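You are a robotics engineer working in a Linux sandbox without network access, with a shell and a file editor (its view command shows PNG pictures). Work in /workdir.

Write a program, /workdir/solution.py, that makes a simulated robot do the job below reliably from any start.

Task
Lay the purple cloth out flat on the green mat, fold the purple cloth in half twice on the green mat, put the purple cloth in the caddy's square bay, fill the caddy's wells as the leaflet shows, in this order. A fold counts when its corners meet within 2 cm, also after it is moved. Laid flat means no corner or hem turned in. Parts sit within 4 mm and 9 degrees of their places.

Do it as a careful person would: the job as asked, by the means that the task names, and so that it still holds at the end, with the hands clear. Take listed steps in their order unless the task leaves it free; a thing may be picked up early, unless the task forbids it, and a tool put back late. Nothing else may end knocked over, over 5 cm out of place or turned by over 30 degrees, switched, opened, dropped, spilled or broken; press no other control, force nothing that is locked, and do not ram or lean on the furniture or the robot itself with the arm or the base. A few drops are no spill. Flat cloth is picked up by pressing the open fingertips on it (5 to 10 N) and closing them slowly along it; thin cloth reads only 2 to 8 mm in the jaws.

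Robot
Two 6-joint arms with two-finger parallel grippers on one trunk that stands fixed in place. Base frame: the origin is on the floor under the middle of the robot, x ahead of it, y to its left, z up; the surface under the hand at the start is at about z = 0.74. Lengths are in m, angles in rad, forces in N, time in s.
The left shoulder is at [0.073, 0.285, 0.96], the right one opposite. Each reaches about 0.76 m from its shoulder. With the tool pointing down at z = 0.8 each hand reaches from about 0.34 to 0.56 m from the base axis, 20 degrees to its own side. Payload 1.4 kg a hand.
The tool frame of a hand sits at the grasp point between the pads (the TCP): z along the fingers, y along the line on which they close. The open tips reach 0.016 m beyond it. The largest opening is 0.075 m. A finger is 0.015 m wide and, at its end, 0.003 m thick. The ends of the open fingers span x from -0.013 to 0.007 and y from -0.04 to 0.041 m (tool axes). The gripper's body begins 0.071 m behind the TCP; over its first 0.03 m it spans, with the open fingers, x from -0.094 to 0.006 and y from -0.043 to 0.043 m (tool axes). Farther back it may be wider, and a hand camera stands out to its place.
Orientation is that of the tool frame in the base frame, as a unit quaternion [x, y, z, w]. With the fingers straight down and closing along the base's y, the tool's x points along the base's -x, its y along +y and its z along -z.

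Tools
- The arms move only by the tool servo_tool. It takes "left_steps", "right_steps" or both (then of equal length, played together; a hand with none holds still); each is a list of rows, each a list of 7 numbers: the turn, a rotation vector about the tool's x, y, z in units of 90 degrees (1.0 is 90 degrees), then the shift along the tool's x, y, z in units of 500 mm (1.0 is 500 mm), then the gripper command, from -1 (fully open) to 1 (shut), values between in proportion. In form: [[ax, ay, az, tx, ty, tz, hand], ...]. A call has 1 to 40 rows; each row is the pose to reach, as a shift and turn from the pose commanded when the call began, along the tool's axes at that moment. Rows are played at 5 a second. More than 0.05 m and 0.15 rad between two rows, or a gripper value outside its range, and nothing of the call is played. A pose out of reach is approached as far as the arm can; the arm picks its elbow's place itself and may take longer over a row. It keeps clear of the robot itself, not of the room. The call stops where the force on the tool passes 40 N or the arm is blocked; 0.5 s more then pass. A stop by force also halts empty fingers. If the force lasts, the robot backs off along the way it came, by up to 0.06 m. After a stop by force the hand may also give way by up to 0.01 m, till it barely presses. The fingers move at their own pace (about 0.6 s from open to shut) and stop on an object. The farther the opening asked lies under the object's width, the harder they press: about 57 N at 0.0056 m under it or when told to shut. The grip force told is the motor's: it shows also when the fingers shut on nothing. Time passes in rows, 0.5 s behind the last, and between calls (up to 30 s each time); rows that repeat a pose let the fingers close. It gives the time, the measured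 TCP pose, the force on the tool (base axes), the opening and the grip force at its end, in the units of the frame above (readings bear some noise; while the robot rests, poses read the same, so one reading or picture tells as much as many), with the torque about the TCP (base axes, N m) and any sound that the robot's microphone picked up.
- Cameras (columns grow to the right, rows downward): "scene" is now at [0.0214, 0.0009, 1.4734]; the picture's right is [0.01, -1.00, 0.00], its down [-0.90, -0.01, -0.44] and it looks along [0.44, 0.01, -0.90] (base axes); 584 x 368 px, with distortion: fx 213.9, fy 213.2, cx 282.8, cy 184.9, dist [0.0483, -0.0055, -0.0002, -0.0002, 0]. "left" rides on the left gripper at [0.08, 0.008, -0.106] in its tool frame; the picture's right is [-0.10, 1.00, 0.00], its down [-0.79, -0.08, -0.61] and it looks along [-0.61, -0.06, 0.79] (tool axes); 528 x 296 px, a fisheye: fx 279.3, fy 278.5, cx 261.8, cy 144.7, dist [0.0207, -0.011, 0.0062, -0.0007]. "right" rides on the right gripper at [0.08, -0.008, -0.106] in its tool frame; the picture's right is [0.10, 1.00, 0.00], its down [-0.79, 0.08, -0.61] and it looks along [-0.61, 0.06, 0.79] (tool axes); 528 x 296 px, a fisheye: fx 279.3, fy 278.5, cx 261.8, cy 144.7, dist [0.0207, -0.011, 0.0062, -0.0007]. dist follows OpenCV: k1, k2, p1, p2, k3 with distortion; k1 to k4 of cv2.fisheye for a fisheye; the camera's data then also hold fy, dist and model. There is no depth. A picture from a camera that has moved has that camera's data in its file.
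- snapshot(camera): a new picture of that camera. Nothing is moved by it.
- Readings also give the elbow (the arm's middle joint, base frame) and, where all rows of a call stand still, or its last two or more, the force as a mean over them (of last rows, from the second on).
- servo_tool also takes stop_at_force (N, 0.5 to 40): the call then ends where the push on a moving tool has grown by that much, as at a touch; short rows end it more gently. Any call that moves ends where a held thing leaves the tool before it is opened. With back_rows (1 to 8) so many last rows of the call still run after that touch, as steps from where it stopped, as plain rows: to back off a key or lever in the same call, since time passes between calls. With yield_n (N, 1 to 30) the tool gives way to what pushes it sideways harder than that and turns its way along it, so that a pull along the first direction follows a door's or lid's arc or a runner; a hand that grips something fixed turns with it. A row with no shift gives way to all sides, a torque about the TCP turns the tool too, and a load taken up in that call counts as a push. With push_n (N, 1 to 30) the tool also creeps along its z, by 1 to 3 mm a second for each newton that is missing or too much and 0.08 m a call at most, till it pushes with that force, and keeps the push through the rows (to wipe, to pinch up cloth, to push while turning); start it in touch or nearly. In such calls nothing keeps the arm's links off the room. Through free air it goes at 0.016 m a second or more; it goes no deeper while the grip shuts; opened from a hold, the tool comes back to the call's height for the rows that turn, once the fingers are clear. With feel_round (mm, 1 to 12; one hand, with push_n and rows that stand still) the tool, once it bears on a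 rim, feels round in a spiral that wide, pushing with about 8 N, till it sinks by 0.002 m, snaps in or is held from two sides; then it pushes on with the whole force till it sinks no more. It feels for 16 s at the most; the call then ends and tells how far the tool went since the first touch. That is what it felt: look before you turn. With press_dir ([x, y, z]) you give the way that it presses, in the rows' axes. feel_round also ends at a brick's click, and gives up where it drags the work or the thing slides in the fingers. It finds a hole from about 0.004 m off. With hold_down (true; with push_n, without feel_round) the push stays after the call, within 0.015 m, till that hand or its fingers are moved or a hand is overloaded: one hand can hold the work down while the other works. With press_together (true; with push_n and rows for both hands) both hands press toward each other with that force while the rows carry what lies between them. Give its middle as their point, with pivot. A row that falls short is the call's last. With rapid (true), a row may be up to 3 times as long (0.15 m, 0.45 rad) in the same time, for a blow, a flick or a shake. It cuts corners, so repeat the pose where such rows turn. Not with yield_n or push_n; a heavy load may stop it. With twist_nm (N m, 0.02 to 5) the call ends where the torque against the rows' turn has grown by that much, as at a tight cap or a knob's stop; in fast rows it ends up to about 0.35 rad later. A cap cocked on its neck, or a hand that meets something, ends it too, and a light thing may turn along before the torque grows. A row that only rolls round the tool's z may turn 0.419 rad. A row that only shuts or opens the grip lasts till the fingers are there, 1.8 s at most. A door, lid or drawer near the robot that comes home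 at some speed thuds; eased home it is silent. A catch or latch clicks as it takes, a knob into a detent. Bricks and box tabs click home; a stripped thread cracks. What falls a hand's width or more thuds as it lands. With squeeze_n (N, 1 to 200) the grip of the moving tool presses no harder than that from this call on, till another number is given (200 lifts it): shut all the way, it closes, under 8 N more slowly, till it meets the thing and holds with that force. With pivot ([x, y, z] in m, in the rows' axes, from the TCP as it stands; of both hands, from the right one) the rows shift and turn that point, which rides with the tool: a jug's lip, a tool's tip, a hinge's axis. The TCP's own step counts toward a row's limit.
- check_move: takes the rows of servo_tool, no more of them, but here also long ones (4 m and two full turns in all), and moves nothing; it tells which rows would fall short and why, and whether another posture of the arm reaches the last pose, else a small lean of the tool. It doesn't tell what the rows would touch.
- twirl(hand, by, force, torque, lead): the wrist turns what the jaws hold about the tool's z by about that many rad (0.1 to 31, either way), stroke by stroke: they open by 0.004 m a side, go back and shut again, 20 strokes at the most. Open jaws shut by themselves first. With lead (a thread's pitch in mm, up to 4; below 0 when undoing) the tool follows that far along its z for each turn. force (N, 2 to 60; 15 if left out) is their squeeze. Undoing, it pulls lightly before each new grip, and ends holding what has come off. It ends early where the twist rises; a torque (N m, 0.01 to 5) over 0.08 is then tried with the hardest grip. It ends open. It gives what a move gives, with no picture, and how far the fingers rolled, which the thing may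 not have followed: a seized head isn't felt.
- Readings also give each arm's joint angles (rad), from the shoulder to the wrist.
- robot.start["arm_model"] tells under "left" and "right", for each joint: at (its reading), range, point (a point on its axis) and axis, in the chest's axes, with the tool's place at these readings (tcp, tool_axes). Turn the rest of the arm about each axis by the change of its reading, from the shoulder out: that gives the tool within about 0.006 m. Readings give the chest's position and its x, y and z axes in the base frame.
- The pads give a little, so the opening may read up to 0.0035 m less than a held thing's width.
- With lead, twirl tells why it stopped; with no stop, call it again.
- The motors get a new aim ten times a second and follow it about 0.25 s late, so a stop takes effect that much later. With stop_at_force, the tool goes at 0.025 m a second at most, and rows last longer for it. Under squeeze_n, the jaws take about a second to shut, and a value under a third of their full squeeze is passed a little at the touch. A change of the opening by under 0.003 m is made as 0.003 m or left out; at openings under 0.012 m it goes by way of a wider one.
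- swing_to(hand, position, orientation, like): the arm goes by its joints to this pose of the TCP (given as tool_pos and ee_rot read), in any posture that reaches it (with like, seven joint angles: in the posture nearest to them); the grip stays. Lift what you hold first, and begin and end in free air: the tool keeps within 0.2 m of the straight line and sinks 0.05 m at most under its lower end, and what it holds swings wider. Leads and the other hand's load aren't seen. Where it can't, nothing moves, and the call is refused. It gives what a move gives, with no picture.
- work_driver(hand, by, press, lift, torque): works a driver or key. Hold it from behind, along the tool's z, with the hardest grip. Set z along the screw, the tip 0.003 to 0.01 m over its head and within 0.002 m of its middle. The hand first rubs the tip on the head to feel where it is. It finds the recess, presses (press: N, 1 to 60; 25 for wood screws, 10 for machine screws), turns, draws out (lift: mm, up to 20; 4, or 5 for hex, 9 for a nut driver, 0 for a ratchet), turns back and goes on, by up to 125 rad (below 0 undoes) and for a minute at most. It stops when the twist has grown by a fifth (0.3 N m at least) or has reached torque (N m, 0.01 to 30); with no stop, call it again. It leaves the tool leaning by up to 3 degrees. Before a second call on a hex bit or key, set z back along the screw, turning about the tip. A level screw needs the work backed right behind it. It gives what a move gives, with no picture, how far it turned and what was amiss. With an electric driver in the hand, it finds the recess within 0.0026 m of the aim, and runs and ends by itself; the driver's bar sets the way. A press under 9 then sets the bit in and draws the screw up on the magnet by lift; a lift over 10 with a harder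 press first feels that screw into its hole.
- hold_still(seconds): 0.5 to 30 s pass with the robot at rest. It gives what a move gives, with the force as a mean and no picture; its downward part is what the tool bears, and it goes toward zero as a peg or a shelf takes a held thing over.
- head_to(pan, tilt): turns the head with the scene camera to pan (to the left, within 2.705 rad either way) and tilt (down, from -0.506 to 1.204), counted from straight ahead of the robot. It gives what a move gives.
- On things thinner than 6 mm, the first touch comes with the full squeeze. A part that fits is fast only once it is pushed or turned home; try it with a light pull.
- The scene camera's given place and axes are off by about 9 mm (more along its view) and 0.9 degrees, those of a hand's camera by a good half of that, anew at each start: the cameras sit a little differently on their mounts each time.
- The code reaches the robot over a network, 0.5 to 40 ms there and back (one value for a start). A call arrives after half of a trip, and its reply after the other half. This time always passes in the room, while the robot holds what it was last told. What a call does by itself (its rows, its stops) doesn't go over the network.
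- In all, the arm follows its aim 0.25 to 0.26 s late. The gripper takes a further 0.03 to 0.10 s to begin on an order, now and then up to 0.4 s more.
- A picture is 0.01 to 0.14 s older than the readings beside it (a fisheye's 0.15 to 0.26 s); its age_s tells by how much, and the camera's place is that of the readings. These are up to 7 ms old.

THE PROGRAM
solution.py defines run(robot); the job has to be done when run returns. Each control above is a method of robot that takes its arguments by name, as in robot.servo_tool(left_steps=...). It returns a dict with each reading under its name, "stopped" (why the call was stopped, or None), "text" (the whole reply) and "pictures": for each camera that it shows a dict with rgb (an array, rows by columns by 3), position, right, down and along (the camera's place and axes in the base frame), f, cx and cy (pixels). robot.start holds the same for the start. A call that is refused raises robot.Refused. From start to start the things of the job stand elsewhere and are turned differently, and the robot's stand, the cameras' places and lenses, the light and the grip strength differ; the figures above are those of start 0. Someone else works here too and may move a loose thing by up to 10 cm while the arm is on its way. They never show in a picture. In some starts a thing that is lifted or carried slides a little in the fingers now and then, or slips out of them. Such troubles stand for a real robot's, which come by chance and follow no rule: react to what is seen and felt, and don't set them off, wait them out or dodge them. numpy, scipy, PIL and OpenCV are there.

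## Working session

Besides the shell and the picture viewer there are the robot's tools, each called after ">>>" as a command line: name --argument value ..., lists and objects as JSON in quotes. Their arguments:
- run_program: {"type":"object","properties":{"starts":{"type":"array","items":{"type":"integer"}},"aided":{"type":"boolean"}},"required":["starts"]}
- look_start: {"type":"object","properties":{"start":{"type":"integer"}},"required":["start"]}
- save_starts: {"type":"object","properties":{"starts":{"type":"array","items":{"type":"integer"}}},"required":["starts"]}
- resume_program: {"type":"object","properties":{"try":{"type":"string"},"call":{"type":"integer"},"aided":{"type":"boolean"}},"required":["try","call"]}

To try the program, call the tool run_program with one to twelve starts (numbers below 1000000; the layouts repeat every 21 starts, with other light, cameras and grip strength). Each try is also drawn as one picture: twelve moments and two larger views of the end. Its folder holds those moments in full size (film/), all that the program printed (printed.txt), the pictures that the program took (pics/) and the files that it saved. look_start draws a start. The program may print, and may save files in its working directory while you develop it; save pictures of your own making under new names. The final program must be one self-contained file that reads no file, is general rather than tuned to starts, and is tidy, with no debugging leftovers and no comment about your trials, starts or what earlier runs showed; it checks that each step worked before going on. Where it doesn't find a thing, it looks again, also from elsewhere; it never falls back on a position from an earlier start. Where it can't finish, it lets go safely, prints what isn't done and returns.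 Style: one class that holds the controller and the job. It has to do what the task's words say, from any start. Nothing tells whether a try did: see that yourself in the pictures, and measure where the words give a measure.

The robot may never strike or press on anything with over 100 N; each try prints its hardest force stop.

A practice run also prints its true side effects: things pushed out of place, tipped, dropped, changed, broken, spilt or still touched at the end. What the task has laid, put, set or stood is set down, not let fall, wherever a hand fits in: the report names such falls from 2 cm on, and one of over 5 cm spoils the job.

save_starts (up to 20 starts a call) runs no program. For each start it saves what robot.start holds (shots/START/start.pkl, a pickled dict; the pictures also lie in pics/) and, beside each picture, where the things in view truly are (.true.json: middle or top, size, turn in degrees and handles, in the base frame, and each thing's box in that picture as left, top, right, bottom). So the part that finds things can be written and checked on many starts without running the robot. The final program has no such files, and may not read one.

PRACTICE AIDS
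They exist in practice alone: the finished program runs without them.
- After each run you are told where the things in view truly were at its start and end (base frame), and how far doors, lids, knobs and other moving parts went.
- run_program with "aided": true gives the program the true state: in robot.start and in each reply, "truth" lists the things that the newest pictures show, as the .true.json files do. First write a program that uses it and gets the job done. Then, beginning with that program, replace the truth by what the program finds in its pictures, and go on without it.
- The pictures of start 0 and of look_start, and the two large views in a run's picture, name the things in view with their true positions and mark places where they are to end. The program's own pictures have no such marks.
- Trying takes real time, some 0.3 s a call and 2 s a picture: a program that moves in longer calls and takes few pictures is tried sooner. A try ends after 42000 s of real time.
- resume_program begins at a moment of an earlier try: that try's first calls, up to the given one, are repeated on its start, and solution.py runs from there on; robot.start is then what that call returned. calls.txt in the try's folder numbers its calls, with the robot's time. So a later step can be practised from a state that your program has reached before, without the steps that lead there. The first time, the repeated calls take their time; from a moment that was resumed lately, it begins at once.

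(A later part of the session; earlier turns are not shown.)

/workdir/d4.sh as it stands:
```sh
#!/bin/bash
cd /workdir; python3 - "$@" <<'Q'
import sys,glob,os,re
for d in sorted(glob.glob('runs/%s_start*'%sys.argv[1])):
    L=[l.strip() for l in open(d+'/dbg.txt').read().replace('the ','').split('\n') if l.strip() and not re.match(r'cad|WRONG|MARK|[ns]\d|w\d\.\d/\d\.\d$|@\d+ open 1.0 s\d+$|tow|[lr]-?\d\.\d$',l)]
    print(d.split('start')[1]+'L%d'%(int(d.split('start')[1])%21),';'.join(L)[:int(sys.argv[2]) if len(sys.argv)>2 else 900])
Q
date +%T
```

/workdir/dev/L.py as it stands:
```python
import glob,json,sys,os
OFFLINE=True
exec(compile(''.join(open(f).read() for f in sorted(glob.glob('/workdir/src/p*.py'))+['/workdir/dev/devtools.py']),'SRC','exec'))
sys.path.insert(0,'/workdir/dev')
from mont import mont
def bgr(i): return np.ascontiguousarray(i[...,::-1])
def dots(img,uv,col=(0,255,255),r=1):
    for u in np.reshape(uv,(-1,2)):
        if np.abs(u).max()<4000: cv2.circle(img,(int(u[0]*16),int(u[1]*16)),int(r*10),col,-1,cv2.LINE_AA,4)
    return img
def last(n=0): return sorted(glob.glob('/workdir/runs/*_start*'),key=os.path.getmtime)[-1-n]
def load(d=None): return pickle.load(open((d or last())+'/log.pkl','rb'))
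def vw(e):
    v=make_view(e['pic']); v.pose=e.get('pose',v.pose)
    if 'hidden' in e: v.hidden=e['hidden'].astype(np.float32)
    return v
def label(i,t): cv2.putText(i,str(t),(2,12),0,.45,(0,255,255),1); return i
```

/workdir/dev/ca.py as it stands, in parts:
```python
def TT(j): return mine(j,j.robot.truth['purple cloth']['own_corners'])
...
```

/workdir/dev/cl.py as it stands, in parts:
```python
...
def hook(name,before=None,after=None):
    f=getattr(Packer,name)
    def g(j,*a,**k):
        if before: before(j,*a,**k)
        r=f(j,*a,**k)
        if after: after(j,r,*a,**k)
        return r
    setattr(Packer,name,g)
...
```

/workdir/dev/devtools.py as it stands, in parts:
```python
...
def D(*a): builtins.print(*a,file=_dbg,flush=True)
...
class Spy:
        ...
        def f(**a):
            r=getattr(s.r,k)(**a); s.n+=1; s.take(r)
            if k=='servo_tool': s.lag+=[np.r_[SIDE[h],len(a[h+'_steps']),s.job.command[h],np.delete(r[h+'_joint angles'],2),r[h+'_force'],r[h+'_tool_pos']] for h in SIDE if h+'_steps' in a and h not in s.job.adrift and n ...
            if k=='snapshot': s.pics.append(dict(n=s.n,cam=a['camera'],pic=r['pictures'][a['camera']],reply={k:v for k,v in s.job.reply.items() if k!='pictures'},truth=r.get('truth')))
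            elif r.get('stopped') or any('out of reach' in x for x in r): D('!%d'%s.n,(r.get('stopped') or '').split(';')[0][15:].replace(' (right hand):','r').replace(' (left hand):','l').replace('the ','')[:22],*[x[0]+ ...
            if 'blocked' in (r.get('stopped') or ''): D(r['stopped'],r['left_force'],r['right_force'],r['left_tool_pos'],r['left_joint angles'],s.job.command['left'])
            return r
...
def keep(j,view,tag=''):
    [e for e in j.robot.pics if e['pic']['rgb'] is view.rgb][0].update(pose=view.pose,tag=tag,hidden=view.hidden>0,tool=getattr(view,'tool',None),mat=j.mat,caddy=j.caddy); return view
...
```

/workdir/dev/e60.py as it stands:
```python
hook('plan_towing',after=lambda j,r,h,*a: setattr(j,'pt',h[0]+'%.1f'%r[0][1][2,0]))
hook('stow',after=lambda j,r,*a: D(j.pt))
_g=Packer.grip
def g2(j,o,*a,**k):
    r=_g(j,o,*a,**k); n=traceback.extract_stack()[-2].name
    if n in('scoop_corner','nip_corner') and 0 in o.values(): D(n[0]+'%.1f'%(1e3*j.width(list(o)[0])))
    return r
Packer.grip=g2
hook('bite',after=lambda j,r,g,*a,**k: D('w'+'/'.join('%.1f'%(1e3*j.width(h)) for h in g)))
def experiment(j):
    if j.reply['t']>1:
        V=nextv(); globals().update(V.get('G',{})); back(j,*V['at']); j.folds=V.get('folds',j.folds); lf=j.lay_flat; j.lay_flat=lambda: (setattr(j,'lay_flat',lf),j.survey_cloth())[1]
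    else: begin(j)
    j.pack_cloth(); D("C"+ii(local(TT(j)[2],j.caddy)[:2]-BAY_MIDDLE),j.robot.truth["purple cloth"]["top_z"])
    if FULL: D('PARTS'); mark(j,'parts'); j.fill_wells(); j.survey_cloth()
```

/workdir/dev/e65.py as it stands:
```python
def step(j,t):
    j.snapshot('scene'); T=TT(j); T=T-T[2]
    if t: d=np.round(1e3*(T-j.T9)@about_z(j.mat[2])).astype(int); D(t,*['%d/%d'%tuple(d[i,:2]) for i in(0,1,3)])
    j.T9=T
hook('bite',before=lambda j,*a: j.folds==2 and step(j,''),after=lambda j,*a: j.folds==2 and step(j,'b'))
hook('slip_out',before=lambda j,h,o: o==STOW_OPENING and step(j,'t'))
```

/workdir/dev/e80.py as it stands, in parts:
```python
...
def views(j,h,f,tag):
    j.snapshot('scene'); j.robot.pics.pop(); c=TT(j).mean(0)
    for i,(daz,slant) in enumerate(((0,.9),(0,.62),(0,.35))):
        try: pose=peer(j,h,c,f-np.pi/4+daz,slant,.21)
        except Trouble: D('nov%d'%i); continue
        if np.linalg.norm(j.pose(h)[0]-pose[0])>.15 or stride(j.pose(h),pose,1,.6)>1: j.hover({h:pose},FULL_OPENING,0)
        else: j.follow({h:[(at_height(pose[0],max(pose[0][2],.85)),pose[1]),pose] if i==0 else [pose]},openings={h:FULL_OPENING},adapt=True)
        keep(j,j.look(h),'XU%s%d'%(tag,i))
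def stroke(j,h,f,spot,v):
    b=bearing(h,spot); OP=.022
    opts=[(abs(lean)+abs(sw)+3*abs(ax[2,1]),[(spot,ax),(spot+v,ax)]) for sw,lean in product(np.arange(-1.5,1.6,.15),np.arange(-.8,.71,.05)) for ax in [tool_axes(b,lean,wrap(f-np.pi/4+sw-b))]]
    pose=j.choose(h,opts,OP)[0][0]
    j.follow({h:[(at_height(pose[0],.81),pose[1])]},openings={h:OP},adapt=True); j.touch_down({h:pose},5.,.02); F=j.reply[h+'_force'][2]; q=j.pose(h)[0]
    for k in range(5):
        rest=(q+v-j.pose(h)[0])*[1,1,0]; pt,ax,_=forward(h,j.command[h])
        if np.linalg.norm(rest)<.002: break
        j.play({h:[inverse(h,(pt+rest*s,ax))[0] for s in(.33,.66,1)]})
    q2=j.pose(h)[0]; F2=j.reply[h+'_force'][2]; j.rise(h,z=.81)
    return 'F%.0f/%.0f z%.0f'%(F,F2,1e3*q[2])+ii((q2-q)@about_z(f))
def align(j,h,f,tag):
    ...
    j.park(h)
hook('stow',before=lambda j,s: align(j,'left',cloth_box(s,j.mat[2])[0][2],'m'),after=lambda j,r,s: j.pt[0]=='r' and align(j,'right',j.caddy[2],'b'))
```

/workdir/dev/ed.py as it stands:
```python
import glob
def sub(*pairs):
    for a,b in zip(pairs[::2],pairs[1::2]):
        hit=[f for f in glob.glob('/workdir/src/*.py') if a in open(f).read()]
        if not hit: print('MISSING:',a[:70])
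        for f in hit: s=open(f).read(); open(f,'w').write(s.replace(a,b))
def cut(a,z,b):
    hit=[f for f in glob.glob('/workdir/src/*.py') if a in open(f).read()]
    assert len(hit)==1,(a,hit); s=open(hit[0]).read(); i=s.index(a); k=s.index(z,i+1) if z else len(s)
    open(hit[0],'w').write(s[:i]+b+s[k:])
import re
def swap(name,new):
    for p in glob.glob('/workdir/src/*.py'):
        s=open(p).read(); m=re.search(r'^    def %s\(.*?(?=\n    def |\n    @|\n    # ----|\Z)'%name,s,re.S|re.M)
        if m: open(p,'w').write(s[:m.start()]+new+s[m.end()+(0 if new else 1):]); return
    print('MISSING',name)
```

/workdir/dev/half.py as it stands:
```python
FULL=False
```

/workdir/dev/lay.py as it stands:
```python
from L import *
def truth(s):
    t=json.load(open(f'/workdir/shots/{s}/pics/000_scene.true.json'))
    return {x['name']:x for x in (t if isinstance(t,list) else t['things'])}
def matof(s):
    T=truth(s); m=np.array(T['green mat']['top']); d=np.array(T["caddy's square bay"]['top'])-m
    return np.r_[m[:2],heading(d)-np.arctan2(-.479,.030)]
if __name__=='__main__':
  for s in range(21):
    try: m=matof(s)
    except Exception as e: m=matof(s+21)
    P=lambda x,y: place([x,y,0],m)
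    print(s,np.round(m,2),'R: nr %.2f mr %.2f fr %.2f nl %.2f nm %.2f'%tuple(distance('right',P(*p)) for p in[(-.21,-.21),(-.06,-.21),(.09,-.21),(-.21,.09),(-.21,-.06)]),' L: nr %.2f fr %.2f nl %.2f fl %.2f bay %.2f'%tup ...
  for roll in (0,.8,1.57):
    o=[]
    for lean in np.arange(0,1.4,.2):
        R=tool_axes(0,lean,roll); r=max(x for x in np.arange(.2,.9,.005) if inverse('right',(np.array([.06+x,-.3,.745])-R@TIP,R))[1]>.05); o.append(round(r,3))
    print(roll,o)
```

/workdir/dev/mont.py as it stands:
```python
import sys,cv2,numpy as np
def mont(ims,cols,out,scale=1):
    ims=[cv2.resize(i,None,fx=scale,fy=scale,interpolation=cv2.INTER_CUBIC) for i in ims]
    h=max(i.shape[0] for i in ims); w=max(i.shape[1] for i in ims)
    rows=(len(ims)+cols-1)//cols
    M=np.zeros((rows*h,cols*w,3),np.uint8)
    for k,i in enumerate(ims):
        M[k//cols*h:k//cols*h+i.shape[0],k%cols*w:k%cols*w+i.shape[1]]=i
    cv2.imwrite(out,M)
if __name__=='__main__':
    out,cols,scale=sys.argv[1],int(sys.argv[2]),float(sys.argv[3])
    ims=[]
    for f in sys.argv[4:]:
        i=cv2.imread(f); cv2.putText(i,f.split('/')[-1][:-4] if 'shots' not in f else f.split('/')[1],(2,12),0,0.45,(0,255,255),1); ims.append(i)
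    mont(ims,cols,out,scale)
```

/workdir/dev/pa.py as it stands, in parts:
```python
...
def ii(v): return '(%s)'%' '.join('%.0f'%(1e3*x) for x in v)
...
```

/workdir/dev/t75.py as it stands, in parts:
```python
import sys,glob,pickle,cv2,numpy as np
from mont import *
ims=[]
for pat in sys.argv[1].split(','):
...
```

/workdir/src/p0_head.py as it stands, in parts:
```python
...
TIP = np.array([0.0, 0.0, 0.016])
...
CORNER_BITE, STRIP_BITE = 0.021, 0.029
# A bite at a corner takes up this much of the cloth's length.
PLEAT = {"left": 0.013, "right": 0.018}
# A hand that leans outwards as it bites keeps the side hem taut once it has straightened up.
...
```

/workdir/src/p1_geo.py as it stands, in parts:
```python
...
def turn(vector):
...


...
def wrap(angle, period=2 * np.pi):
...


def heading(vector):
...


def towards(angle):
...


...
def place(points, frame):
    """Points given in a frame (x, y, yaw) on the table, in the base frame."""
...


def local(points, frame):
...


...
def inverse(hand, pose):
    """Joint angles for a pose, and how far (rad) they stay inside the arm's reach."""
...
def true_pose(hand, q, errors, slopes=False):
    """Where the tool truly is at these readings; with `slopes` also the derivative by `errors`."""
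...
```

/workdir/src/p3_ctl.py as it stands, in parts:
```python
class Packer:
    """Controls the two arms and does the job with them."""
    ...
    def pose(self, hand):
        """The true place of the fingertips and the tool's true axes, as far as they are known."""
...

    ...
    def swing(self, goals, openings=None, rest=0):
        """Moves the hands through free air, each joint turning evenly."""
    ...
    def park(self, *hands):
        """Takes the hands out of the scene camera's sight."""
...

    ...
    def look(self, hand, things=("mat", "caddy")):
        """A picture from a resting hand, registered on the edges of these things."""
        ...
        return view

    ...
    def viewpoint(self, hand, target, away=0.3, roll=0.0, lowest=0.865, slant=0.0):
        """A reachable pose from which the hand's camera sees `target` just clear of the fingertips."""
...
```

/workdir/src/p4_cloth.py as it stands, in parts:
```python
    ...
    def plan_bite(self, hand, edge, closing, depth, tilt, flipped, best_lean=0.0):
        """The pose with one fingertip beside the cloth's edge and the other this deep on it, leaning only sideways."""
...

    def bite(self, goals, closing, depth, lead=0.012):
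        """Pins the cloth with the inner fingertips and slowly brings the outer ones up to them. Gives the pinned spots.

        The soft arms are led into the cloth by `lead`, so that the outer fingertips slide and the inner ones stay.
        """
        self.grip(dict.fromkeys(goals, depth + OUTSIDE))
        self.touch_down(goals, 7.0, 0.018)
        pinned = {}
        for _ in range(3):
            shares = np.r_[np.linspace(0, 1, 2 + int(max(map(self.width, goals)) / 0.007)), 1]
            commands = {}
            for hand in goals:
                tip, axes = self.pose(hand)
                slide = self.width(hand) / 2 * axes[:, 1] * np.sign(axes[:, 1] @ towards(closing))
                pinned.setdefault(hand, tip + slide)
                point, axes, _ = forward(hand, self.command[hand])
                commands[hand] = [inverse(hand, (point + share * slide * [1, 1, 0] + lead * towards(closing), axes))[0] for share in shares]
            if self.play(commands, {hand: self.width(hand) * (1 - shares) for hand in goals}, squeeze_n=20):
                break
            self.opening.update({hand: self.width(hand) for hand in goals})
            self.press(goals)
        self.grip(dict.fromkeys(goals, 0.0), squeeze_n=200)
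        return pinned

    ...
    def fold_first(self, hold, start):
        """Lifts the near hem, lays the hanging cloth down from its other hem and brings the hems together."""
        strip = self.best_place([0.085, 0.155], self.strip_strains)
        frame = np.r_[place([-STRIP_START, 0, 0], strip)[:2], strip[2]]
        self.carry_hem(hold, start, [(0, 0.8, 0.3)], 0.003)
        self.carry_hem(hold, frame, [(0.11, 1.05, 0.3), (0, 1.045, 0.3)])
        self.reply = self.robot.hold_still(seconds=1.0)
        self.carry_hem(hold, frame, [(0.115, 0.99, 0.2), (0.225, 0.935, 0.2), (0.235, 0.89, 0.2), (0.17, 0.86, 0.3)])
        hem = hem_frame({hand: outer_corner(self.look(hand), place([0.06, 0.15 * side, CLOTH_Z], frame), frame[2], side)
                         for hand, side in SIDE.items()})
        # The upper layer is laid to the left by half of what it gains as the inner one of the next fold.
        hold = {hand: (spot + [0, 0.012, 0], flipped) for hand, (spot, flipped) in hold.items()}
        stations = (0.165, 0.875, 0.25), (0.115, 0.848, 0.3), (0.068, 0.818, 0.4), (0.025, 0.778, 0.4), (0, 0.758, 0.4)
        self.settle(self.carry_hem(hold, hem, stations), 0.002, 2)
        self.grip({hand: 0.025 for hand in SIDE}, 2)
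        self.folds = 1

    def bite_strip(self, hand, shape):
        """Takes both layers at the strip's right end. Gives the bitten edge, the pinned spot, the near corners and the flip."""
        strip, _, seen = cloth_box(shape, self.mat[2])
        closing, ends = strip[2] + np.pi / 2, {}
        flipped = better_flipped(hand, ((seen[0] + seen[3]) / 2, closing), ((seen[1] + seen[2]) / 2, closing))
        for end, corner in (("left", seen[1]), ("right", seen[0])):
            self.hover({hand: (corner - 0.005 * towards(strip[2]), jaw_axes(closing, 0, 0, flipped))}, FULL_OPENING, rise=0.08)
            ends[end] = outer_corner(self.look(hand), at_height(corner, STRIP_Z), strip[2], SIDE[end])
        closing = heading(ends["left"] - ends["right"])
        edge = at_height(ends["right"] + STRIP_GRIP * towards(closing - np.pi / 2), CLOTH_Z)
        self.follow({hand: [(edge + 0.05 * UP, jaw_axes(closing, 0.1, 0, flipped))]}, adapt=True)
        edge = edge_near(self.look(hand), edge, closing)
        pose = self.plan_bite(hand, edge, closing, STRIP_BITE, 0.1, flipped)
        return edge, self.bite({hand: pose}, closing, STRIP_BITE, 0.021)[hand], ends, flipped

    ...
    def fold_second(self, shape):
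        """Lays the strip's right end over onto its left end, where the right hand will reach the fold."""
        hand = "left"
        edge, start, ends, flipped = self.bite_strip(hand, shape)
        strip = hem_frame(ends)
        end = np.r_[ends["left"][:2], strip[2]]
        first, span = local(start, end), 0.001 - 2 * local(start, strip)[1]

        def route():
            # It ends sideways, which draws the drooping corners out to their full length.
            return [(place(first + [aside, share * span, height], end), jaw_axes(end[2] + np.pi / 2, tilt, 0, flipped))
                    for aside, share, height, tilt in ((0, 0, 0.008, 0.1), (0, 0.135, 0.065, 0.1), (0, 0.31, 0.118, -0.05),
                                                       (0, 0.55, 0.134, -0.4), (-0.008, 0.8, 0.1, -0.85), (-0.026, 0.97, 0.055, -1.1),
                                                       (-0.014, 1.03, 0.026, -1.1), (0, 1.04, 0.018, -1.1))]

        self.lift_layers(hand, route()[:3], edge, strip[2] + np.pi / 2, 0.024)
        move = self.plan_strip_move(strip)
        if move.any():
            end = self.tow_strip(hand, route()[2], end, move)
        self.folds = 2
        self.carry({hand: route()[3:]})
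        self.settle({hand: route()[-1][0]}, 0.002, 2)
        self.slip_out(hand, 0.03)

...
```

View /workdir/view/a.png

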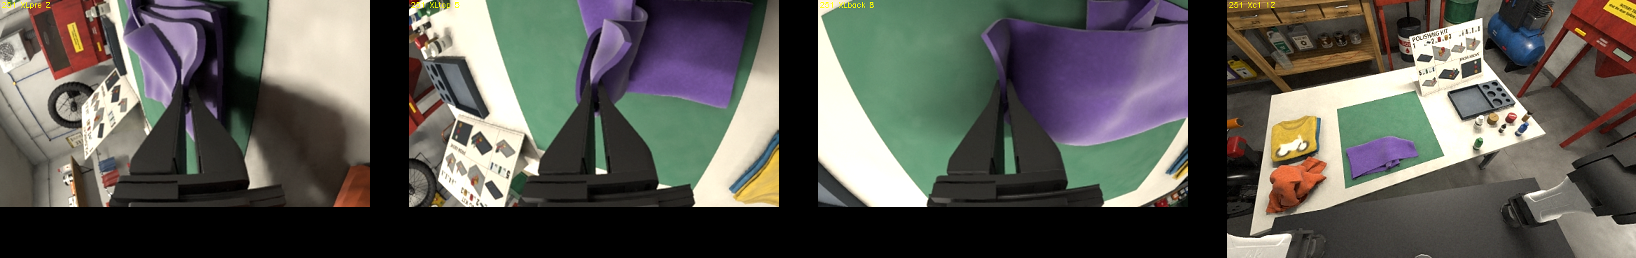

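```bash
cd /workdir/dev; cat > t105.py <<'P'
from lay import *
import re
for d in sorted(sum([glob.glob('/workdir/runs/'+p) for p in sys.argv[1].split(',')],[])):
    t=open(d+'/dbg.txt').read(); m=re.findall(r'^@(\d+) A\S+ B\S+\nw([\d.]+)\n(?:.*\n)??@(\d+) (.*)',t,re.M)
    if not m: continue
    n0,w,n,rest=m[0]; st=pickle.load(open(d+'/state_%s.pkl'%n,'rb')); L=np.load(d+'/lag.npy'); L=L[L[:,0]==1]; E=st['errors']['left']; f=st['mat'][2]; out=[]; done=False
    for r in L:
        ja=r[8:14]
        if 'off' not in globals():
            e=load(d)[3]['reply']; q0=inverse('left',(np.array(e['left_tool_pos']),Rotation.from_quat(e['left_ee_rot']).as_matrix()))[0]; off=q0-np.delete(e['left_joint angles'],2)
        p,ax=true_pose('left',ja+off,E); tip=p+ax@TIP; y=ax[:,1]*np.sign(ax[:,1]@towards(f+np.pi/2))
        if tip[2]<.752 and abs(y@towards(f+np.pi/2))>.9 and local(tip,st['mat'])[1]<0: out.append('%d:%.2f z%.0f F%.0f'%(r[1],y[2],1e3*tip[2]-741,r[16]))
    sys.stdout.write('%s w%s %s | %s\n'%(d[-3:],w,rest.split()[-1],' '.join(out[-3:-1])))
P
python3 t105.py '199_start223,202_*,204_*,206_*'
```

```text
223 w6.2 M152 | 1:0.10 z3 F9 8:-0.00 z5 F10
231 w8.4 M111 | 1:0.10 z3 F8 8:0.02 z4 F9
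232 w4.2 M8 | 1:0.10 z1 F9 8:-0.00 z4 F10
233 w4.5 M12 | 1:0.11 z2 F9 8:0.03 z4 F12
235 w7.8 M19 | 1:0.10 z3 F9 8:0.03 z5 F12
238 w6.7 M13 | 1:0.11 z2 F8 8:0.02 z4 F9
240 w7.3 B0/7 | 1:0.11 z3 F11 8:0.03 z4 F11
242 w3.6 M16 | 1:0.10 z3 F7 8:0.03 z4 F8
244 w5.4 M10 | 1:0.11 z1 F8 8:0.00 z4 F6
246 w6.7 M11 | 1:0.10 z3 F8 8:0.02 z5 F11
247 w5.4 M22 | 1:0.10 z2 F7 8:0.02 z5 F6
249 w4.2 M10 | 1:0.11 z2 F8 8:0.01 z5 F10
251 w4.8 M139 | 1:0.12 z2 F8 8:0.04 z5 F10
223 w8.2 M19 | 1:0.10 z4 F7 8:-0.00 z7 F7
231 w7.1 M11 | 1:0.10 z3 F7 8:0.01 z4 F11
251 w3.6 M23 | 1:0.10 z3 F7 8:0.02 z5 F6
253 w4.2 M12 | 1:0.10 z2 F7 8:0.01 z5 F6
255 w4.8 M14 | 1:0.11 z2 F7 8:0.05 z4 F6
258 w6.0 M21 | 1:0.10 z2 F9 8:0.03 z4 F10
260 w6.8 M17 | 1:0.10 z1 F10 8:0.01 z3 F13
262 w4.3 M19 | 1:0.10 z3 F8 8:0.02 z4 F11
264 w7.1 M18 | 1:0.10 z3 F7 8:0.03 z5 F9
266 w4.3 M17 | 1:0.11 z2 F8 8:0.04 z4 F9
268 w4.0 M12 | 1:0.10 z2 F8 8:-0.01 z4 F9
271 w4.4 M18 | 1:0.10 z3 F7 8:0.02 z4 F11
294 w4.4 M12 | 1:0.11 z4 F8 8:0.00 z5 F10
295 w7.7 M7 | 1:0.11 z1 F9 8:0.02 z4 F11
296 w8.6 M15 | 1:0.11 z2 F8 8:0.04 z4 F9
297 w7.0 M9 | 1:0.11 z1 F8 8:0.04 z2 F11
299 w4.1 M13 | 1:0.11 z2 F7 8:0.02 z5 F8
301 w5.7 M17 | 1:0.11 z2 F7 8:0.04 z3 F9
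303 w4.6 M14 | 1:0.11 z3 F7 8:0.02 z5 F12
307 w6.0 M16 | 1:0.11 z2 F8 8:0.01 z4 F9
309 w6.2 M12 | 1:0.10 z2 F8 8:0.04 z5 F10
310 w5.9 M11 | 1:0.11 z1 F7 8:0.02 z3 F9
311 w8.4 M11 | 1:0.10 z3 F7 8:0.04 z4 F9
313 w4.3 M13 | 1:0.11 z2 F8 8:0.02 z4 F8
```

```bash
cd /workdir; python3 - <<'P'
import sys; sys.path.insert(0,'dev')
from ed import *
sub("def bite(self, goals, closing, depth, lead=0.012):","def bite(self, goals, closing, depth, lead=0.012, tilting=0.0):",
"""        The soft arms are led into the cloth by `lead`, so that the outer fingertips slide and the inner ones stay.
""","""        The soft arms are led into the cloth by `lead`, so that the outer fingertips slide and the inner ones stay.
        `tilting` keeps the outer fingertips down against the give of the wrists.
""",
"""                commands[hand] = [inverse(hand, (point + share * slide * [1, 1, 0] + lead * towards(closing), axes))[0] for share in shares]
""","""                tilted = turn(tilting * towards(closing - np.pi / 2)) @ axes
                point = point + (axes - tilted) @ TIP + lead * towards(closing)
                commands[hand] = [inverse(hand, (point + share * slide * [1, 1, 0], tilted))[0] for share in shares]
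""",
"pose = self.plan_bite(hand, edge, closing, STRIP_BITE, 0.1, flipped)","pose = self.plan_bite(hand, edge, closing, STRIP_BITE, 0.12, flipped)",
"closing, STRIP_BITE, 0.021)[hand]","closing, STRIP_BITE, 0.021, 0.1)[hand]",
'PLEAT = {"left": 0.013,','PLEAT = {"left": 0.0105,')
P
python3 - <<'P'
s=open('/workdir/dev/e80.py').read()
s=s[:s.index('def stroke')]+'''def align(j,h,f,tag): views(j,h,f,tag+'0'); j.park(h)
'''+s[s.index("hook('stow'"):]
open('/workdir/dev/e82.py','w').write(s)
P
./mk.sh dev/cl.py dev/pa.py dev/ca.py dev/half.py dev/e60.py dev/e65.py dev/e82.py
```

```text
NO ATTR pt 2191
NO ATTR pt 2227
```

>>> run_program --starts '[315,316,319,321,323,325,326,327,328,329,333,335]' --aided true

```text
start 315: the program ran to its end; ended at 301 s after 195 calls; force stops 0; side effects: none; picture: runs/208_start315/film.png
truly, at the start (base frame, m): purple cloth middle [0.394, -0.103, 0.749], its own corners [[0.497, -0.137, 0.762], [0.211, -0.103, 0.766], [0.267, -0.099, 0.748], [0.549, -0.03, 0.743]], 43% lying open; green mat top [0.376, 0.191, 0.741], turned -77.0 degrees; caddy's square bay top [0.517, -0.268, 0.745], turned -77.0 degrees; wax tin middle [0.316, -0.39, 0.76], turned 96.0 degrees; chrome paste tin middle [0.383, -0.455, 0.76], turned -109.0 degrees; alloy polish bottle middle [0.378, -0.337, 0.782], turned -143.0 degrees; touch-up paint bottle middle [0.245, -0.412, 0.77], turned -130.0 degrees; visor spray bottle middle [0.303, -0.475, 0.785], turned 6.0 degrees; saddle soap bottle middle [0.279, -0.329, 0.78], turned 141.0 degrees; spoke brush middle [0.241, -0.201, 0.777], turned -31.0 degrees
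truly, at the end (base frame, m):

start 316: the program ran to its end; ended at 307 s after 197 calls; force stops 0; side effects: none; picture: runs/208_start316/film.png
truly, at the start (base frame, m): purple cloth middle [0.424, -0.207, 0.749], its own corners [[0.522, -0.254, 0.762], [0.242, -0.185, 0.766], [0.299, -0.187, 0.748], [0.587, -0.154, 0.743]], 43% lying open; green mat top [0.443, 0.087, 0.741], turned -84.0 degrees; caddy's square bay top [0.526, -0.386, 0.745], turned -84.0 degrees; wax tin middle [0.265, -0.42, 0.76], turned 27.0 degrees; chrome paste tin middle [0.364, -0.424, 0.76], turned 151.0 degrees; alloy polish bottle middle [0.278, -0.541, 0.782], turned 158.0 degrees; touch-up paint bottle middle [0.348, -0.5, 0.77], turned -160.0 degrees; visor spray bottle middle [0.312, -0.651, 0.785], turned 33.0 degrees; saddle soap bottle middle [0.374, -0.335, 0.78], turned 28.0 degrees; spoke brush middle [0.405, -0.608, 0.777], turned 71.0 degrees
truly, at the end (base frame, m):

start 319: the program ran to its end; ended at 335 s after 207 calls; force stops 0; side effects: none; picture: runs/208_start319/film.png
truly, at the start (base frame, m): purple cloth middle [0.485, 0.067, 0.749], its own corners [[0.561, -0.01, 0.762], [0.322, 0.151, 0.766], [0.375, 0.129, 0.748], [0.656, 0.061, 0.743]], 43% lying open; green mat top [0.604, 0.336, 0.741], turned -104.0 degrees; caddy's square bay top [0.519, -0.136, 0.745], turned -104.0 degrees; wax tin middle [0.35, -0.135, 0.76], turned 37.0 degrees; chrome paste tin middle [0.296, -0.302, 0.76], turned -45.0 degrees; alloy polish bottle middle [0.336, -0.237, 0.782], turned -118.0 degrees; touch-up paint bottle middle [0.283, -0.121, 0.77], turned 80.0 degrees; visor spray bottle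 middle [0.225, -0.309, 0.785], turned 80.0 degrees; saddle soap bottle middle [0.289, -0.025, 0.78], turned -131.0 degrees; spoke brush middle [0.202, -0.25, 0.777], turned 137.0 degrees; caddy middle [0.504, -0.195, 0.755], turned -104.0 degrees
truly, at the end (base frame, m):

start 321: the program ran to its end; ended at 301 s after 200 calls; force stops 0; side effects: none; picture: runs/208_start321/film.png
truly, at the start (base frame, m): purple cloth middle [0.402, -0.211, 0.749], its own corners [[0.491, -0.272, 0.762], [0.225, -0.161, 0.766], [0.281, -0.172, 0.748], [0.571, -0.183, 0.743]], 43% lying open; green mat top [0.465, 0.076, 0.741], turned -92.0 degrees; caddy's square bay top [0.475, -0.403, 0.745], turned -92.0 degrees; wax tin middle [0.285, -0.437, 0.76], turned 117.0 degrees; chrome paste tin middle [0.298, -0.593, 0.76], turned 167.0 degrees; alloy polish bottle middle [0.216, -0.639, 0.782], turned -40.0 degrees; touch-up paint bottle middle [0.237, -0.309, 0.77], turned 69.0 degrees; visor spray bottle middle [0.25, -0.529, 0.785], turned 114.0 degrees; saddle soap bottle middle [0.312, -0.524, 0.78], turned -96.0 degrees; spoke brush middle [0.217, -0.38, 0.777], turned -76.0 degrees; caddy middle [0.473, -0.464, 0.755], turned -92.0 degrees
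truly, at the end (base frame, m):

start 323: the program ran to its end; ended at 327 s after 204 calls; force stops 0; side effects: none; picture: runs/208_start323/film.png
truly, at the start (base frame, m): purple cloth middle [0.429, 0.107, 0.749], its own corners [[0.517, 0.046, 0.762], [0.253, 0.159, 0.766], [0.308, 0.148, 0.748], [0.598, 0.133, 0.743]], 43% lying open; green mat top [0.495, 0.394, 0.741], turned -93.0 degrees; caddy's square bay top [0.5, -0.085, 0.745], turned -93.0 degrees; wax tin middle [0.306, -0.125, 0.76], turned 164.0 degrees; chrome paste tin middle [0.352, -0.001, 0.76], turned 111.0 degrees; alloy polish bottle middle [0.244, -0.031, 0.782], turned 36.0 degrees; touch-up paint bottle middle [0.243, -0.194, 0.77], turned -21.0 degrees; visor spray bottle middle [0.348, -0.193, 0.785], turned 21.0 degrees; saddle soap bottle middle [0.261, -0.256, 0.78], turned -136.0 degrees; spoke brush middle [0.338, -0.313, 0.777], turned -81.0 degrees; caddy middle [0.496, -0.146, 0.755], turned -93.0 degrees
truly, at the end (base frame, m):

start 325: the program ran to its end; ended at 334 s after 208 calls; force stops 0; side effects: none; picture: runs/208_start325/film.png
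truly, at the start (base frame, m): purple cloth middle [0.482, 0.069, 0.749], its own corners [[0.571, 0.008, 0.762], [0.306, 0.12, 0.766], [0.362, 0.109, 0.748], [0.652, 0.096, 0.743]], 43% lying open; green mat top [0.548, 0.356, 0.741], turned -93.0 degrees; caddy's square bay top [0.554, -0.123, 0.745], turned -93.0 degrees; wax tin middle [0.314, -0.125, 0.76], turned -27.0 degrees; chrome paste tin middle [0.35, -0.248, 0.76], turned -39.0 degrees; alloy polish bottle middle [0.312, -0.05, 0.782], turned 32.0 degrees; touch-up paint bottle middle [0.354, -0.328, 0.77], turned 153.0 degrees; visor spray bottle middle [0.404, -0.327, 0.785], turned -62.0 degrees; saddle soap bottle middle [0.417, -0.05, 0.78], turned 150.0 degrees; spoke brush middle [0.394, -0.154, 0.777], turned 117.0 degrees; caddy middle [0.551, -0.184, 0.755], turned -93.0 degrees; polishing kit leaflet middle [0.779, -0.16, 0.873], turned -96.0 degrees
truly, at the end (base frame, m):

start 326: the program ran to its end; ended at 302 s after 193 calls; force stops 0; side effects: none; picture: runs/208_start326/film.png
truly, at the start (base frame, m): purple cloth middle [0.531, -0.209, 0.749], its own corners [[0.628, -0.255, 0.762], [0.349, -0.187, 0.766], [0.405, -0.189, 0.748], [0.693, -0.155, 0.743]], 43% lying open; green mat top [0.549, 0.085, 0.741], turned -83.0 degrees; caddy's square bay top [0.633, -0.387, 0.745], turned -83.0 degrees; wax tin middle [0.412, -0.489, 0.76], turned 68.0 degrees; chrome paste tin middle [0.462, -0.358, 0.76], turned -9.0 degrees; alloy polish bottle middle [0.499, -0.573, 0.782], turned 27.0 degrees; touch-up paint bottle middle [0.444, -0.639, 0.77], turned 32.0 degrees; visor spray bottle middle [0.435, -0.583, 0.785], turned -165.0 degrees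; saddle soap bottle middle [0.396, -0.343, 0.78], turned -105.0 degrees; spoke brush middle [0.495, -0.501, 0.777], turned 171.0 degrees
truly, at the end (base frame, m):

start 327: the program ran to its end; ended at 310 s after 198 calls; force stops 0; side effects: none; picture: runs/208_start327/film.png
truly, at the start (base frame, m): purple cloth middle [0.425, -0.22, 0.749], its own corners [[0.515, -0.279, 0.762], [0.247, -0.174, 0.766], [0.303, -0.184, 0.748], [0.593, -0.188, 0.743]], 43% lying open; green mat top [0.481, 0.069, 0.741], turned -91.0 degrees; caddy's square bay top [0.502, -0.41, 0.745], turned -91.0 degrees; wax tin middle [0.354, -0.432, 0.76], turned -89.0 degrees; chrome paste tin middle [0.328, -0.62, 0.76], turned 100.0 degrees; alloy polish bottle middle [0.352, -0.337, 0.782], turned -26.0 degrees; touch-up paint bottle middle [0.353, -0.501, 0.77], turned -58.0 degrees; visor spray bottle middle [0.259, -0.597, 0.785], turned 107.0 degrees; saddle soap bottle middle [0.26, -0.447, 0.78], turned 88.0 degrees; spoke brush middle [0.245, -0.385, 0.777], turned -16.0 degrees; caddy middle [0.501, -0.471, 0.755], turned -91.0 degrees
truly, at the end (base frame, m):

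start 328: the program ran to its end; ended at 294 s after 194 calls; force stops 0; side effects: none; picture: runs/208_start328/film.png
truly, at the start (base frame, m): purple cloth middle [0.466, -0.227, 0.749], its own corners [[0.565, -0.271, 0.762], [0.284, -0.21, 0.766], [0.341, -0.21, 0.748], [0.628, -0.17, 0.744]], 42% lying open; green mat top [0.499, 0.062, 0.741], turned -82.0 degrees; caddy's square bay top [0.593, -0.408, 0.745], turned -82.0 degrees; wax tin middle [0.367, -0.499, 0.76], turned 136.0 degrees; chrome paste tin middle [0.439, -0.627, 0.76], turned 69.0 degrees; alloy polish bottle middle [0.345, -0.366, 0.782], turned -81.0 degrees; touch-up paint bottle middle [0.451, -0.516, 0.77], turned -21.0 degrees; visor spray bottle middle [0.41, -0.563, 0.785], turned -87.0 degrees; saddle soap bottle middle [0.43, -0.404, 0.78], turned 171.0 degrees; spoke brush middle [0.334, -0.569, 0.777], turned 102.0 degrees
truly, at the end (base frame, m):

start 329: the program ran to its end; ended at 329 s after 208 calls; force stops 0; side effects: none; picture: runs/208_start329/film.png
truly, at the start (base frame, m): purple cloth middle [0.511, 0.047, 0.749], its own corners [[0.604, -0.008, 0.762], [0.332, 0.086, 0.766], [0.388, 0.079, 0.748], [0.678, 0.085, 0.743]], 43% lying open; green mat top [0.557, 0.338, 0.741], turned -89.0 degrees; caddy's square bay top [0.596, -0.14, 0.745], turned -89.0 degrees; wax tin middle [0.418, -0.08, 0.76], turned -17.0 degrees; chrome paste tin middle [0.442, -0.241, 0.76], turned 85.0 degrees; alloy polish bottle middle [0.447, -0.323, 0.782], turned -72.0 degrees; touch-up paint bottle middle [0.341, -0.212, 0.77], turned 87.0 degrees; visor spray bottle middle [0.353, -0.359, 0.785], turned 80.0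 degrees; saddle soap bottle middle [0.401, -0.165, 0.78], turned -20.0 degrees; spoke brush middle [0.331, -0.023, 0.777], turned 53.0 degrees; caddy middle [0.597, -0.201, 0.755], turned -89.0 degrees
truly, at the end (base frame, m):

start 333: the program ran to its end; ended at 308 s after 203 calls; force stops 0; side effects: none; picture: runs/208_start333/film.png
truly, at the start (base frame, m): purple cloth middle [0.411, -0.176, 0.749], its own corners [[0.506, -0.225, 0.762], [0.229, -0.147, 0.766], [0.286, -0.151, 0.748], [0.575, -0.127, 0.743]], 43% lying open; green mat top [0.439, 0.118, 0.741], turned -85.0 degrees; caddy's square bay top [0.506, -0.357, 0.745], turned -85.0 degrees; wax tin middle [0.338, -0.324, 0.76], turned -78.0 degrees; chrome paste tin middle [0.366, -0.425, 0.76], turned -81.0 degrees; alloy polish bottle middle [0.304, -0.437, 0.782], turned -162.0 degrees; touch-up paint bottle middle [0.307, -0.499, 0.77], turned 21.0 degrees; visor spray bottle middle [0.368, -0.494, 0.785], turned -38.0 degrees; saddle soap bottle middle [0.232, -0.352, 0.78], turned 24.0 degrees; spoke brush middle [0.323, -0.564, 0.777], turned 166.0 degrees; caddy middle [0.511, -0.418, 0.755], turned -85.0 degrees
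truly, at the end (base frame, m):

start 335: the program ran to its end; ended at 305 s after 198 calls; force stops 0; side effects: none; picture: runs/208_start335/film.png
truly, at the start (base frame, m): purple cloth middle [0.516, -0.191, 0.749], its own corners [[0.617, -0.229, 0.762], [0.333, -0.183, 0.766], [0.389, -0.181, 0.748], [0.674, -0.124, 0.743]], 43% lying open; green mat top [0.511, 0.104, 0.741], turned -79.0 degrees; caddy's square bay top [0.631, -0.36, 0.745], turned -79.0 degrees; wax tin middle [0.493, -0.434, 0.76], turned -71.0 degrees; chrome paste tin middle [0.487, -0.528, 0.76], turned -114.0 degrees; alloy polish bottle middle [0.471, -0.35, 0.782], turned 72.0 degrees; touch-up paint bottle middle [0.429, -0.458, 0.77], turned 133.0 degrees; visor spray bottle middle [0.402, -0.535, 0.785], turned 51.0 degrees; saddle soap bottle middle [0.359, -0.311, 0.78], turned 93.0 degrees; spoke brush middle [0.479, -0.603, 0.777], turned 114.0 degrees
truly, at the end (base frame, m):
```

```bash
cd /workdir; ./d4.sh 208; cd dev; python3 t105.py '208_*' | cut -d'|' -f2 | head -4
```

```text
315L0 @103 A-4/13 B4/10;w8.0;@141 A-3/15 B5/10 D2/14 M15;nov0;nov1;w7.6;b 0/-1 0/0 -1/-2;t -5/-1 -4/2 -2/-1;@190 A-9/14 B1/12 D-2/12 M17;C(-79 59) 0.779
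316L1 @83 open 0.99 s285;@113 A0/11 B-1/3;w6.5;@145 A6/12 B0/4 D3/1 M13;nov0;nov1;w8.5;b -1/0 0/0 -1/-2;t -5/-1 -1/-1 -3/-2;@192 A1/11 B0/3 D-1/-3 M14;C(-75 70) 0.78
319L4 @110 A-1/12 B2/11;w4.8;@147 A0/13 B3/10 D7/8 M13;w7.1;b -1/0 0/1 -3/-2;t -4/4 -3/3 -4/2;@202 A-4/17 B2/13 D2/9 M17;C(-83 61) 0.779
321L6 @76 open 0.99 s287;@107 A-2/7 B-3/4;w6.5;@139 A4/18 B-2/4 D2/10 M18;w8.4;b -2/0 1/1 -1/0;t -6/-2 0/-1 2/-3;@195 A-4/16 B-2/4 D2/7 M16;C(-86 54) 0.78
323L8 @78 open 0.99 s289;@111 A3/21 B2/10;w8.8;@148 A-2/16 B3/13 D-4/23 M23;w8.5;b -1/0 0/0 -2/0;t -6/-1 -2/1 1/-4;nov0;@199 A-8/15 B2/14 D-5/19 M20;C(-64 66) 0.779
325L10 @107 A4/18 B-1/9;w4.6;@147 A3/16 B-3/10 D8/19 M21;w7.9;b -1/0 0/1 -2/0;t -8/-10 -1/-4 -8/-8;@203 A-7/5 B-4/8 D-1/11 M11;C(-80 64) 0.78
326L11 @106 A-3/13 B-1/11;w8.7;@135 A-1/17 B1/13 D4/17 M17;w8.2;b 0/-1 0/0 -2/-3;t -5/1 -2/0 2/-2;@188 A-7/16 B-1/13 D4/10 M17;C(-75 72) 0.78
327L12 @78 open 0.98 s285;@108 A-2/18 B-2/13;w6.0;@139 A11/15 B3/14 D9/16 M19;w7.0;b -1/0 0/0 -2/-3;t -3/4 0/-1 3/-4;@193 A6/19 B2/14 D9/9 M20;C(-64 69) 0.781
328L13 @105 A-2/14 B4/9;w6.2;@138 A0/13 B7/9 D5/13 M14;nov0;w7.0;b -1/0 0/1 -4/-4;t -2/-2 -3/0 2/-1;@189 A-3/12 B4/11 D4/9 M12;C(-89 54) 0.778
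329L14 @76 open 0.99 s272;@108 A3/21 B1/13;w5.6;@147 A4/19 B2/16 D1/26 M26;w7.6;b -2/-1 0/0 -4/-3;t -12/-18 1/-4 -11/-19;@203 A-10/0 B4/12 D-13/5 M18;C(-67 69) 0.777
333L18 @79 open 0.99 s283;@109 A-4/13 B-2/9;w5.6;@143 A2/12 B-2/8 D-4/1 M13;w7.6;b 0/0 0/0 -1/-2;t 1/6 2/4 10/5;@198 A3/17 B0/11 D5/4 M17;C(-67 67) 0.779
335L20 @107 A-7/16 B2/11;w5.9;@143 A0/11 B3/15 D8/18 M20;nov0;w8.0;b -3/0 -1/-1 -5/-1;t -6/-6 0/-5 -2/-6;@193 A-9/5 B3/9 D1/11 M13;C(-65 70) 0.781
08:36:22
 1:0.12 z2 F7 8:0.15 z5 F8
 1:0.13 z2 F8 8:0.16 z3 F9
 1:0.12 z3 F8 8:0.19 z5 F10
 1:0.12 z2 F8 8:0.16 z3 F10
```

```bash
cd /workdir; cat > dev/e83.py <<'P'
_cy=Packer.carry
def cy3(j,routes,*a):
    if [f.name for f in traceback.extract_stack()][-2]!='stow' or not globals().get('SPLIT'): return _cy(j,routes,*a)
    (h,r),=routes.items(); bay=np.r_[place([0,.061,0],j.caddy)[:2],j.caddy[2]]
    j.swing({'left':j.viewpoint('left',place([-.05,.2,.77],bay),.36,0,.85,1.0)})
    for i,p in enumerate(r):
        _cy(j,{h:[p]},*a); keep(j,j.look('left'),'XT%d'%i); T=local(TT(j),bay); q=local(j.pose(h)[0],bay); ax=j.pose(h)[1]
        D(i,ii(q),'%.0f'%np.degrees(wrap(heading(ax[:,1])-bay[2]-np.pi/2,np.pi)),'C'+ii(T[2]),*[ii(T[k]-T[2]) for k in(1,3)])
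Packer.carry=cy3
P
echo "[dict(at=('208_start329',147),G=dict(SPLIT=1))]" > dev/variant.txt; echo 0 > dev/count.txt; ./mk.sh dev/cl.py dev/pa.py dev/ca.py dev/half.py dev/e60.py dev/e65.py dev/e83.py
```

```text
NO ATTR pt 2191
```

>>> resume_program --try "208_start329" --call 147 --aided true

```text
start 329: the program ran to its end; ended at 328 s after 82 calls; force stops 0; side effects: none; picture: runs/209_start329/film.png
truly, at the start (base frame, m): purple cloth middle [0.511, 0.047, 0.749], its own corners [[0.604, -0.008, 0.762], [0.332, 0.086, 0.766], [0.388, 0.079, 0.748], [0.678, 0.085, 0.743]], 43% lying open; green mat top [0.557, 0.338, 0.741], turned -89.0 degrees; caddy's square bay top [0.596, -0.14, 0.745], turned -89.0 degrees; wax tin middle [0.418, -0.08, 0.76], turned -17.0 degrees; chrome paste tin middle [0.442, -0.241, 0.76], turned 85.0 degrees; alloy polish bottle middle [0.447, -0.323, 0.782], turned -72.0 degrees; touch-up paint bottle middle [0.341, -0.212, 0.77], turned 87.0 degrees; visor spray bottle middle [0.353, -0.359, 0.785], turned 80.0 degrees; saddle soap bottle middle [0.401, -0.165, 0.78], turned -20.0 degrees; spoke brush middle [0.331, -0.023, 0.777], turned 53.0 degrees; caddy middle [0.597, -0.201, 0.755], turned -89.0 degrees
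truly, at the end (base frame, m):
```

```bash
cd /workdir; cat runs/209_*/dbg.txt; cd dev; python3 t75.py '209_*' XT 4 0.9 90,0,450,210
```

```text
0
@2 A4/19 B2/16 D1/26 M26
w8.0
b -3/2 -1/2 -6/-1
!21  l:meet the other ar
0 (-147 322 763) 13 C(-228 414 746) (1 19 1) (-3 26 13)
1 (-134 293 770) 19 C(-225 391 746) (0 13 4) (-6 18 16)
2 (-112 269 770) 24 C(-215 356 746) (-1 13 4) (-7 17 16)
3 (-90 244 779) 27 C(-198 322 746) (-2 14 4) (-8 17 16)
4 (-71 218 787) 30 C(-179 289 746) (-3 13 4) (-9 15 16)
5 (-51 193 796) 32 C(-159 257 745) (-3 13 5) (-10 15 17)
6 (-32 168 805) 34 C(-137 223 744) (-4 13 4) (-10 15 16)
7 (-12 144 820) 36 C(-104 193 744) (-4 13 4) (-10 15 16)
8 (10 120 827) 37 C(-74 168 744) (-3 14 4) (-9 16 16)
9 (20 92 812) 37 C(-69 168 744) (-1 14 4) (-6 17 16)
10 (16 72 824) 26 C(-62 156 744) (2 13 2) (-3 19 13)
11 (11 44 817) 18 C(-64 138 745) (1 13 -2) (-5 19 10)
12 (7 20 813) 13 C(-65 122 753) (1 9 0) (-8 12 15)
13 (4 -6 804) 9 C(-66 87 760) (3 8 19) (-2 6 37)
14 (4 -29 795) 7 C(-63 82 753) (2 7 14) (-5 8 31)
15 (1 -52 769) 5 C(-61 72 749) (1 10 6) (-7 10 18)
t -7/-12 0/-8 -2/-16
r-0.5
@77 A-5/9 B2/10 D-5/10 M11
C(-61 72) 0.778
MARK end 77 t 322
```

View /workdir/view/a.png

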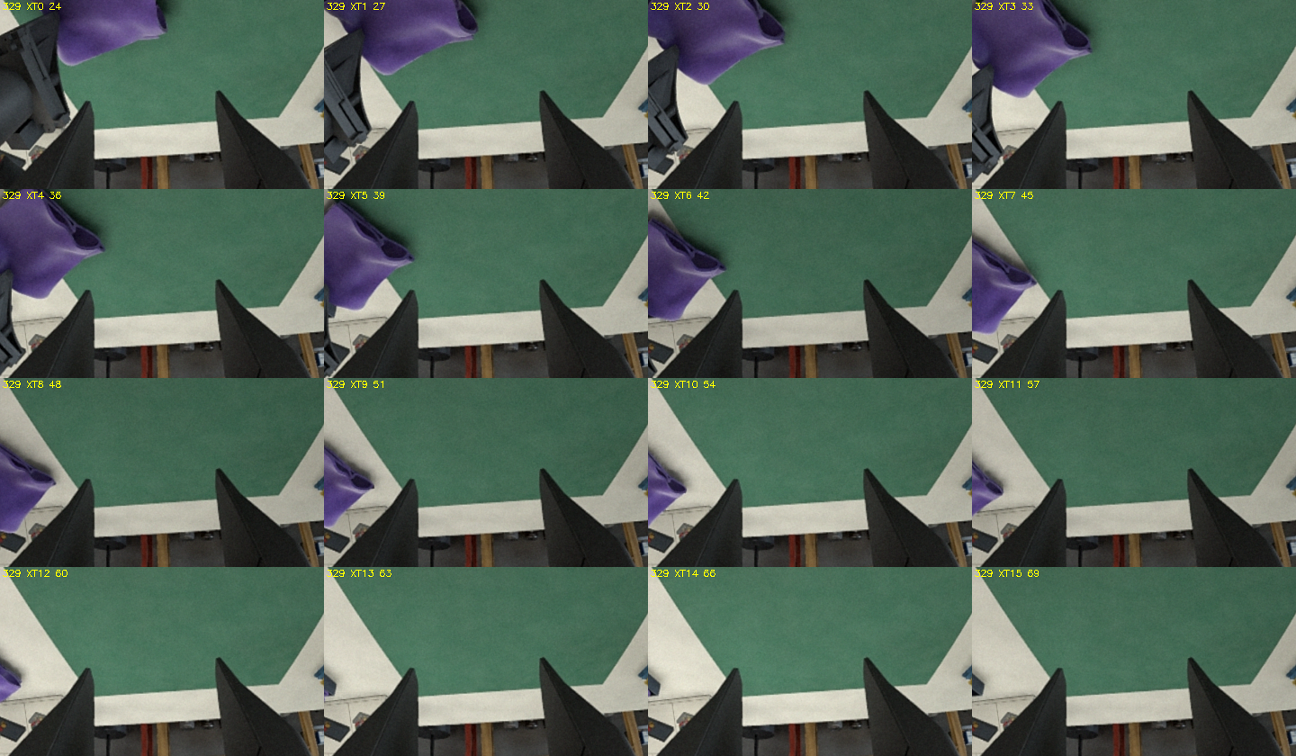

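```bash
cd /workdir; python3 - <<'P'
import sys; sys.path.insert(0,'dev')
from ed import *
sub("(spot + [0, 0.012, 0], flipped)","(spot + [0, 0.009, 0], flipped)",
"first, span = local(start, end), 0.001 - 2 * local(start, strip)[1]","first, span = local(start, end), -2 * local(start, strip)[1]",
"(-0.014, 1.03, 0.026, -1.1), (0, 1.04, 0.018, -1.1)","(-0.013, 1.025, 0.026, -1.1), (0.0015, 1.032, 0.018, -1.1)",
'"right": 0.018}','"right": 0.019}')
P
./mk.sh dev/cl.py dev/pa.py dev/ca.py dev/half.py dev/e60.py dev/e65.py dev/e82.py
```

```text
NO ATTR pt 2191
NO ATTR pt 2227
```

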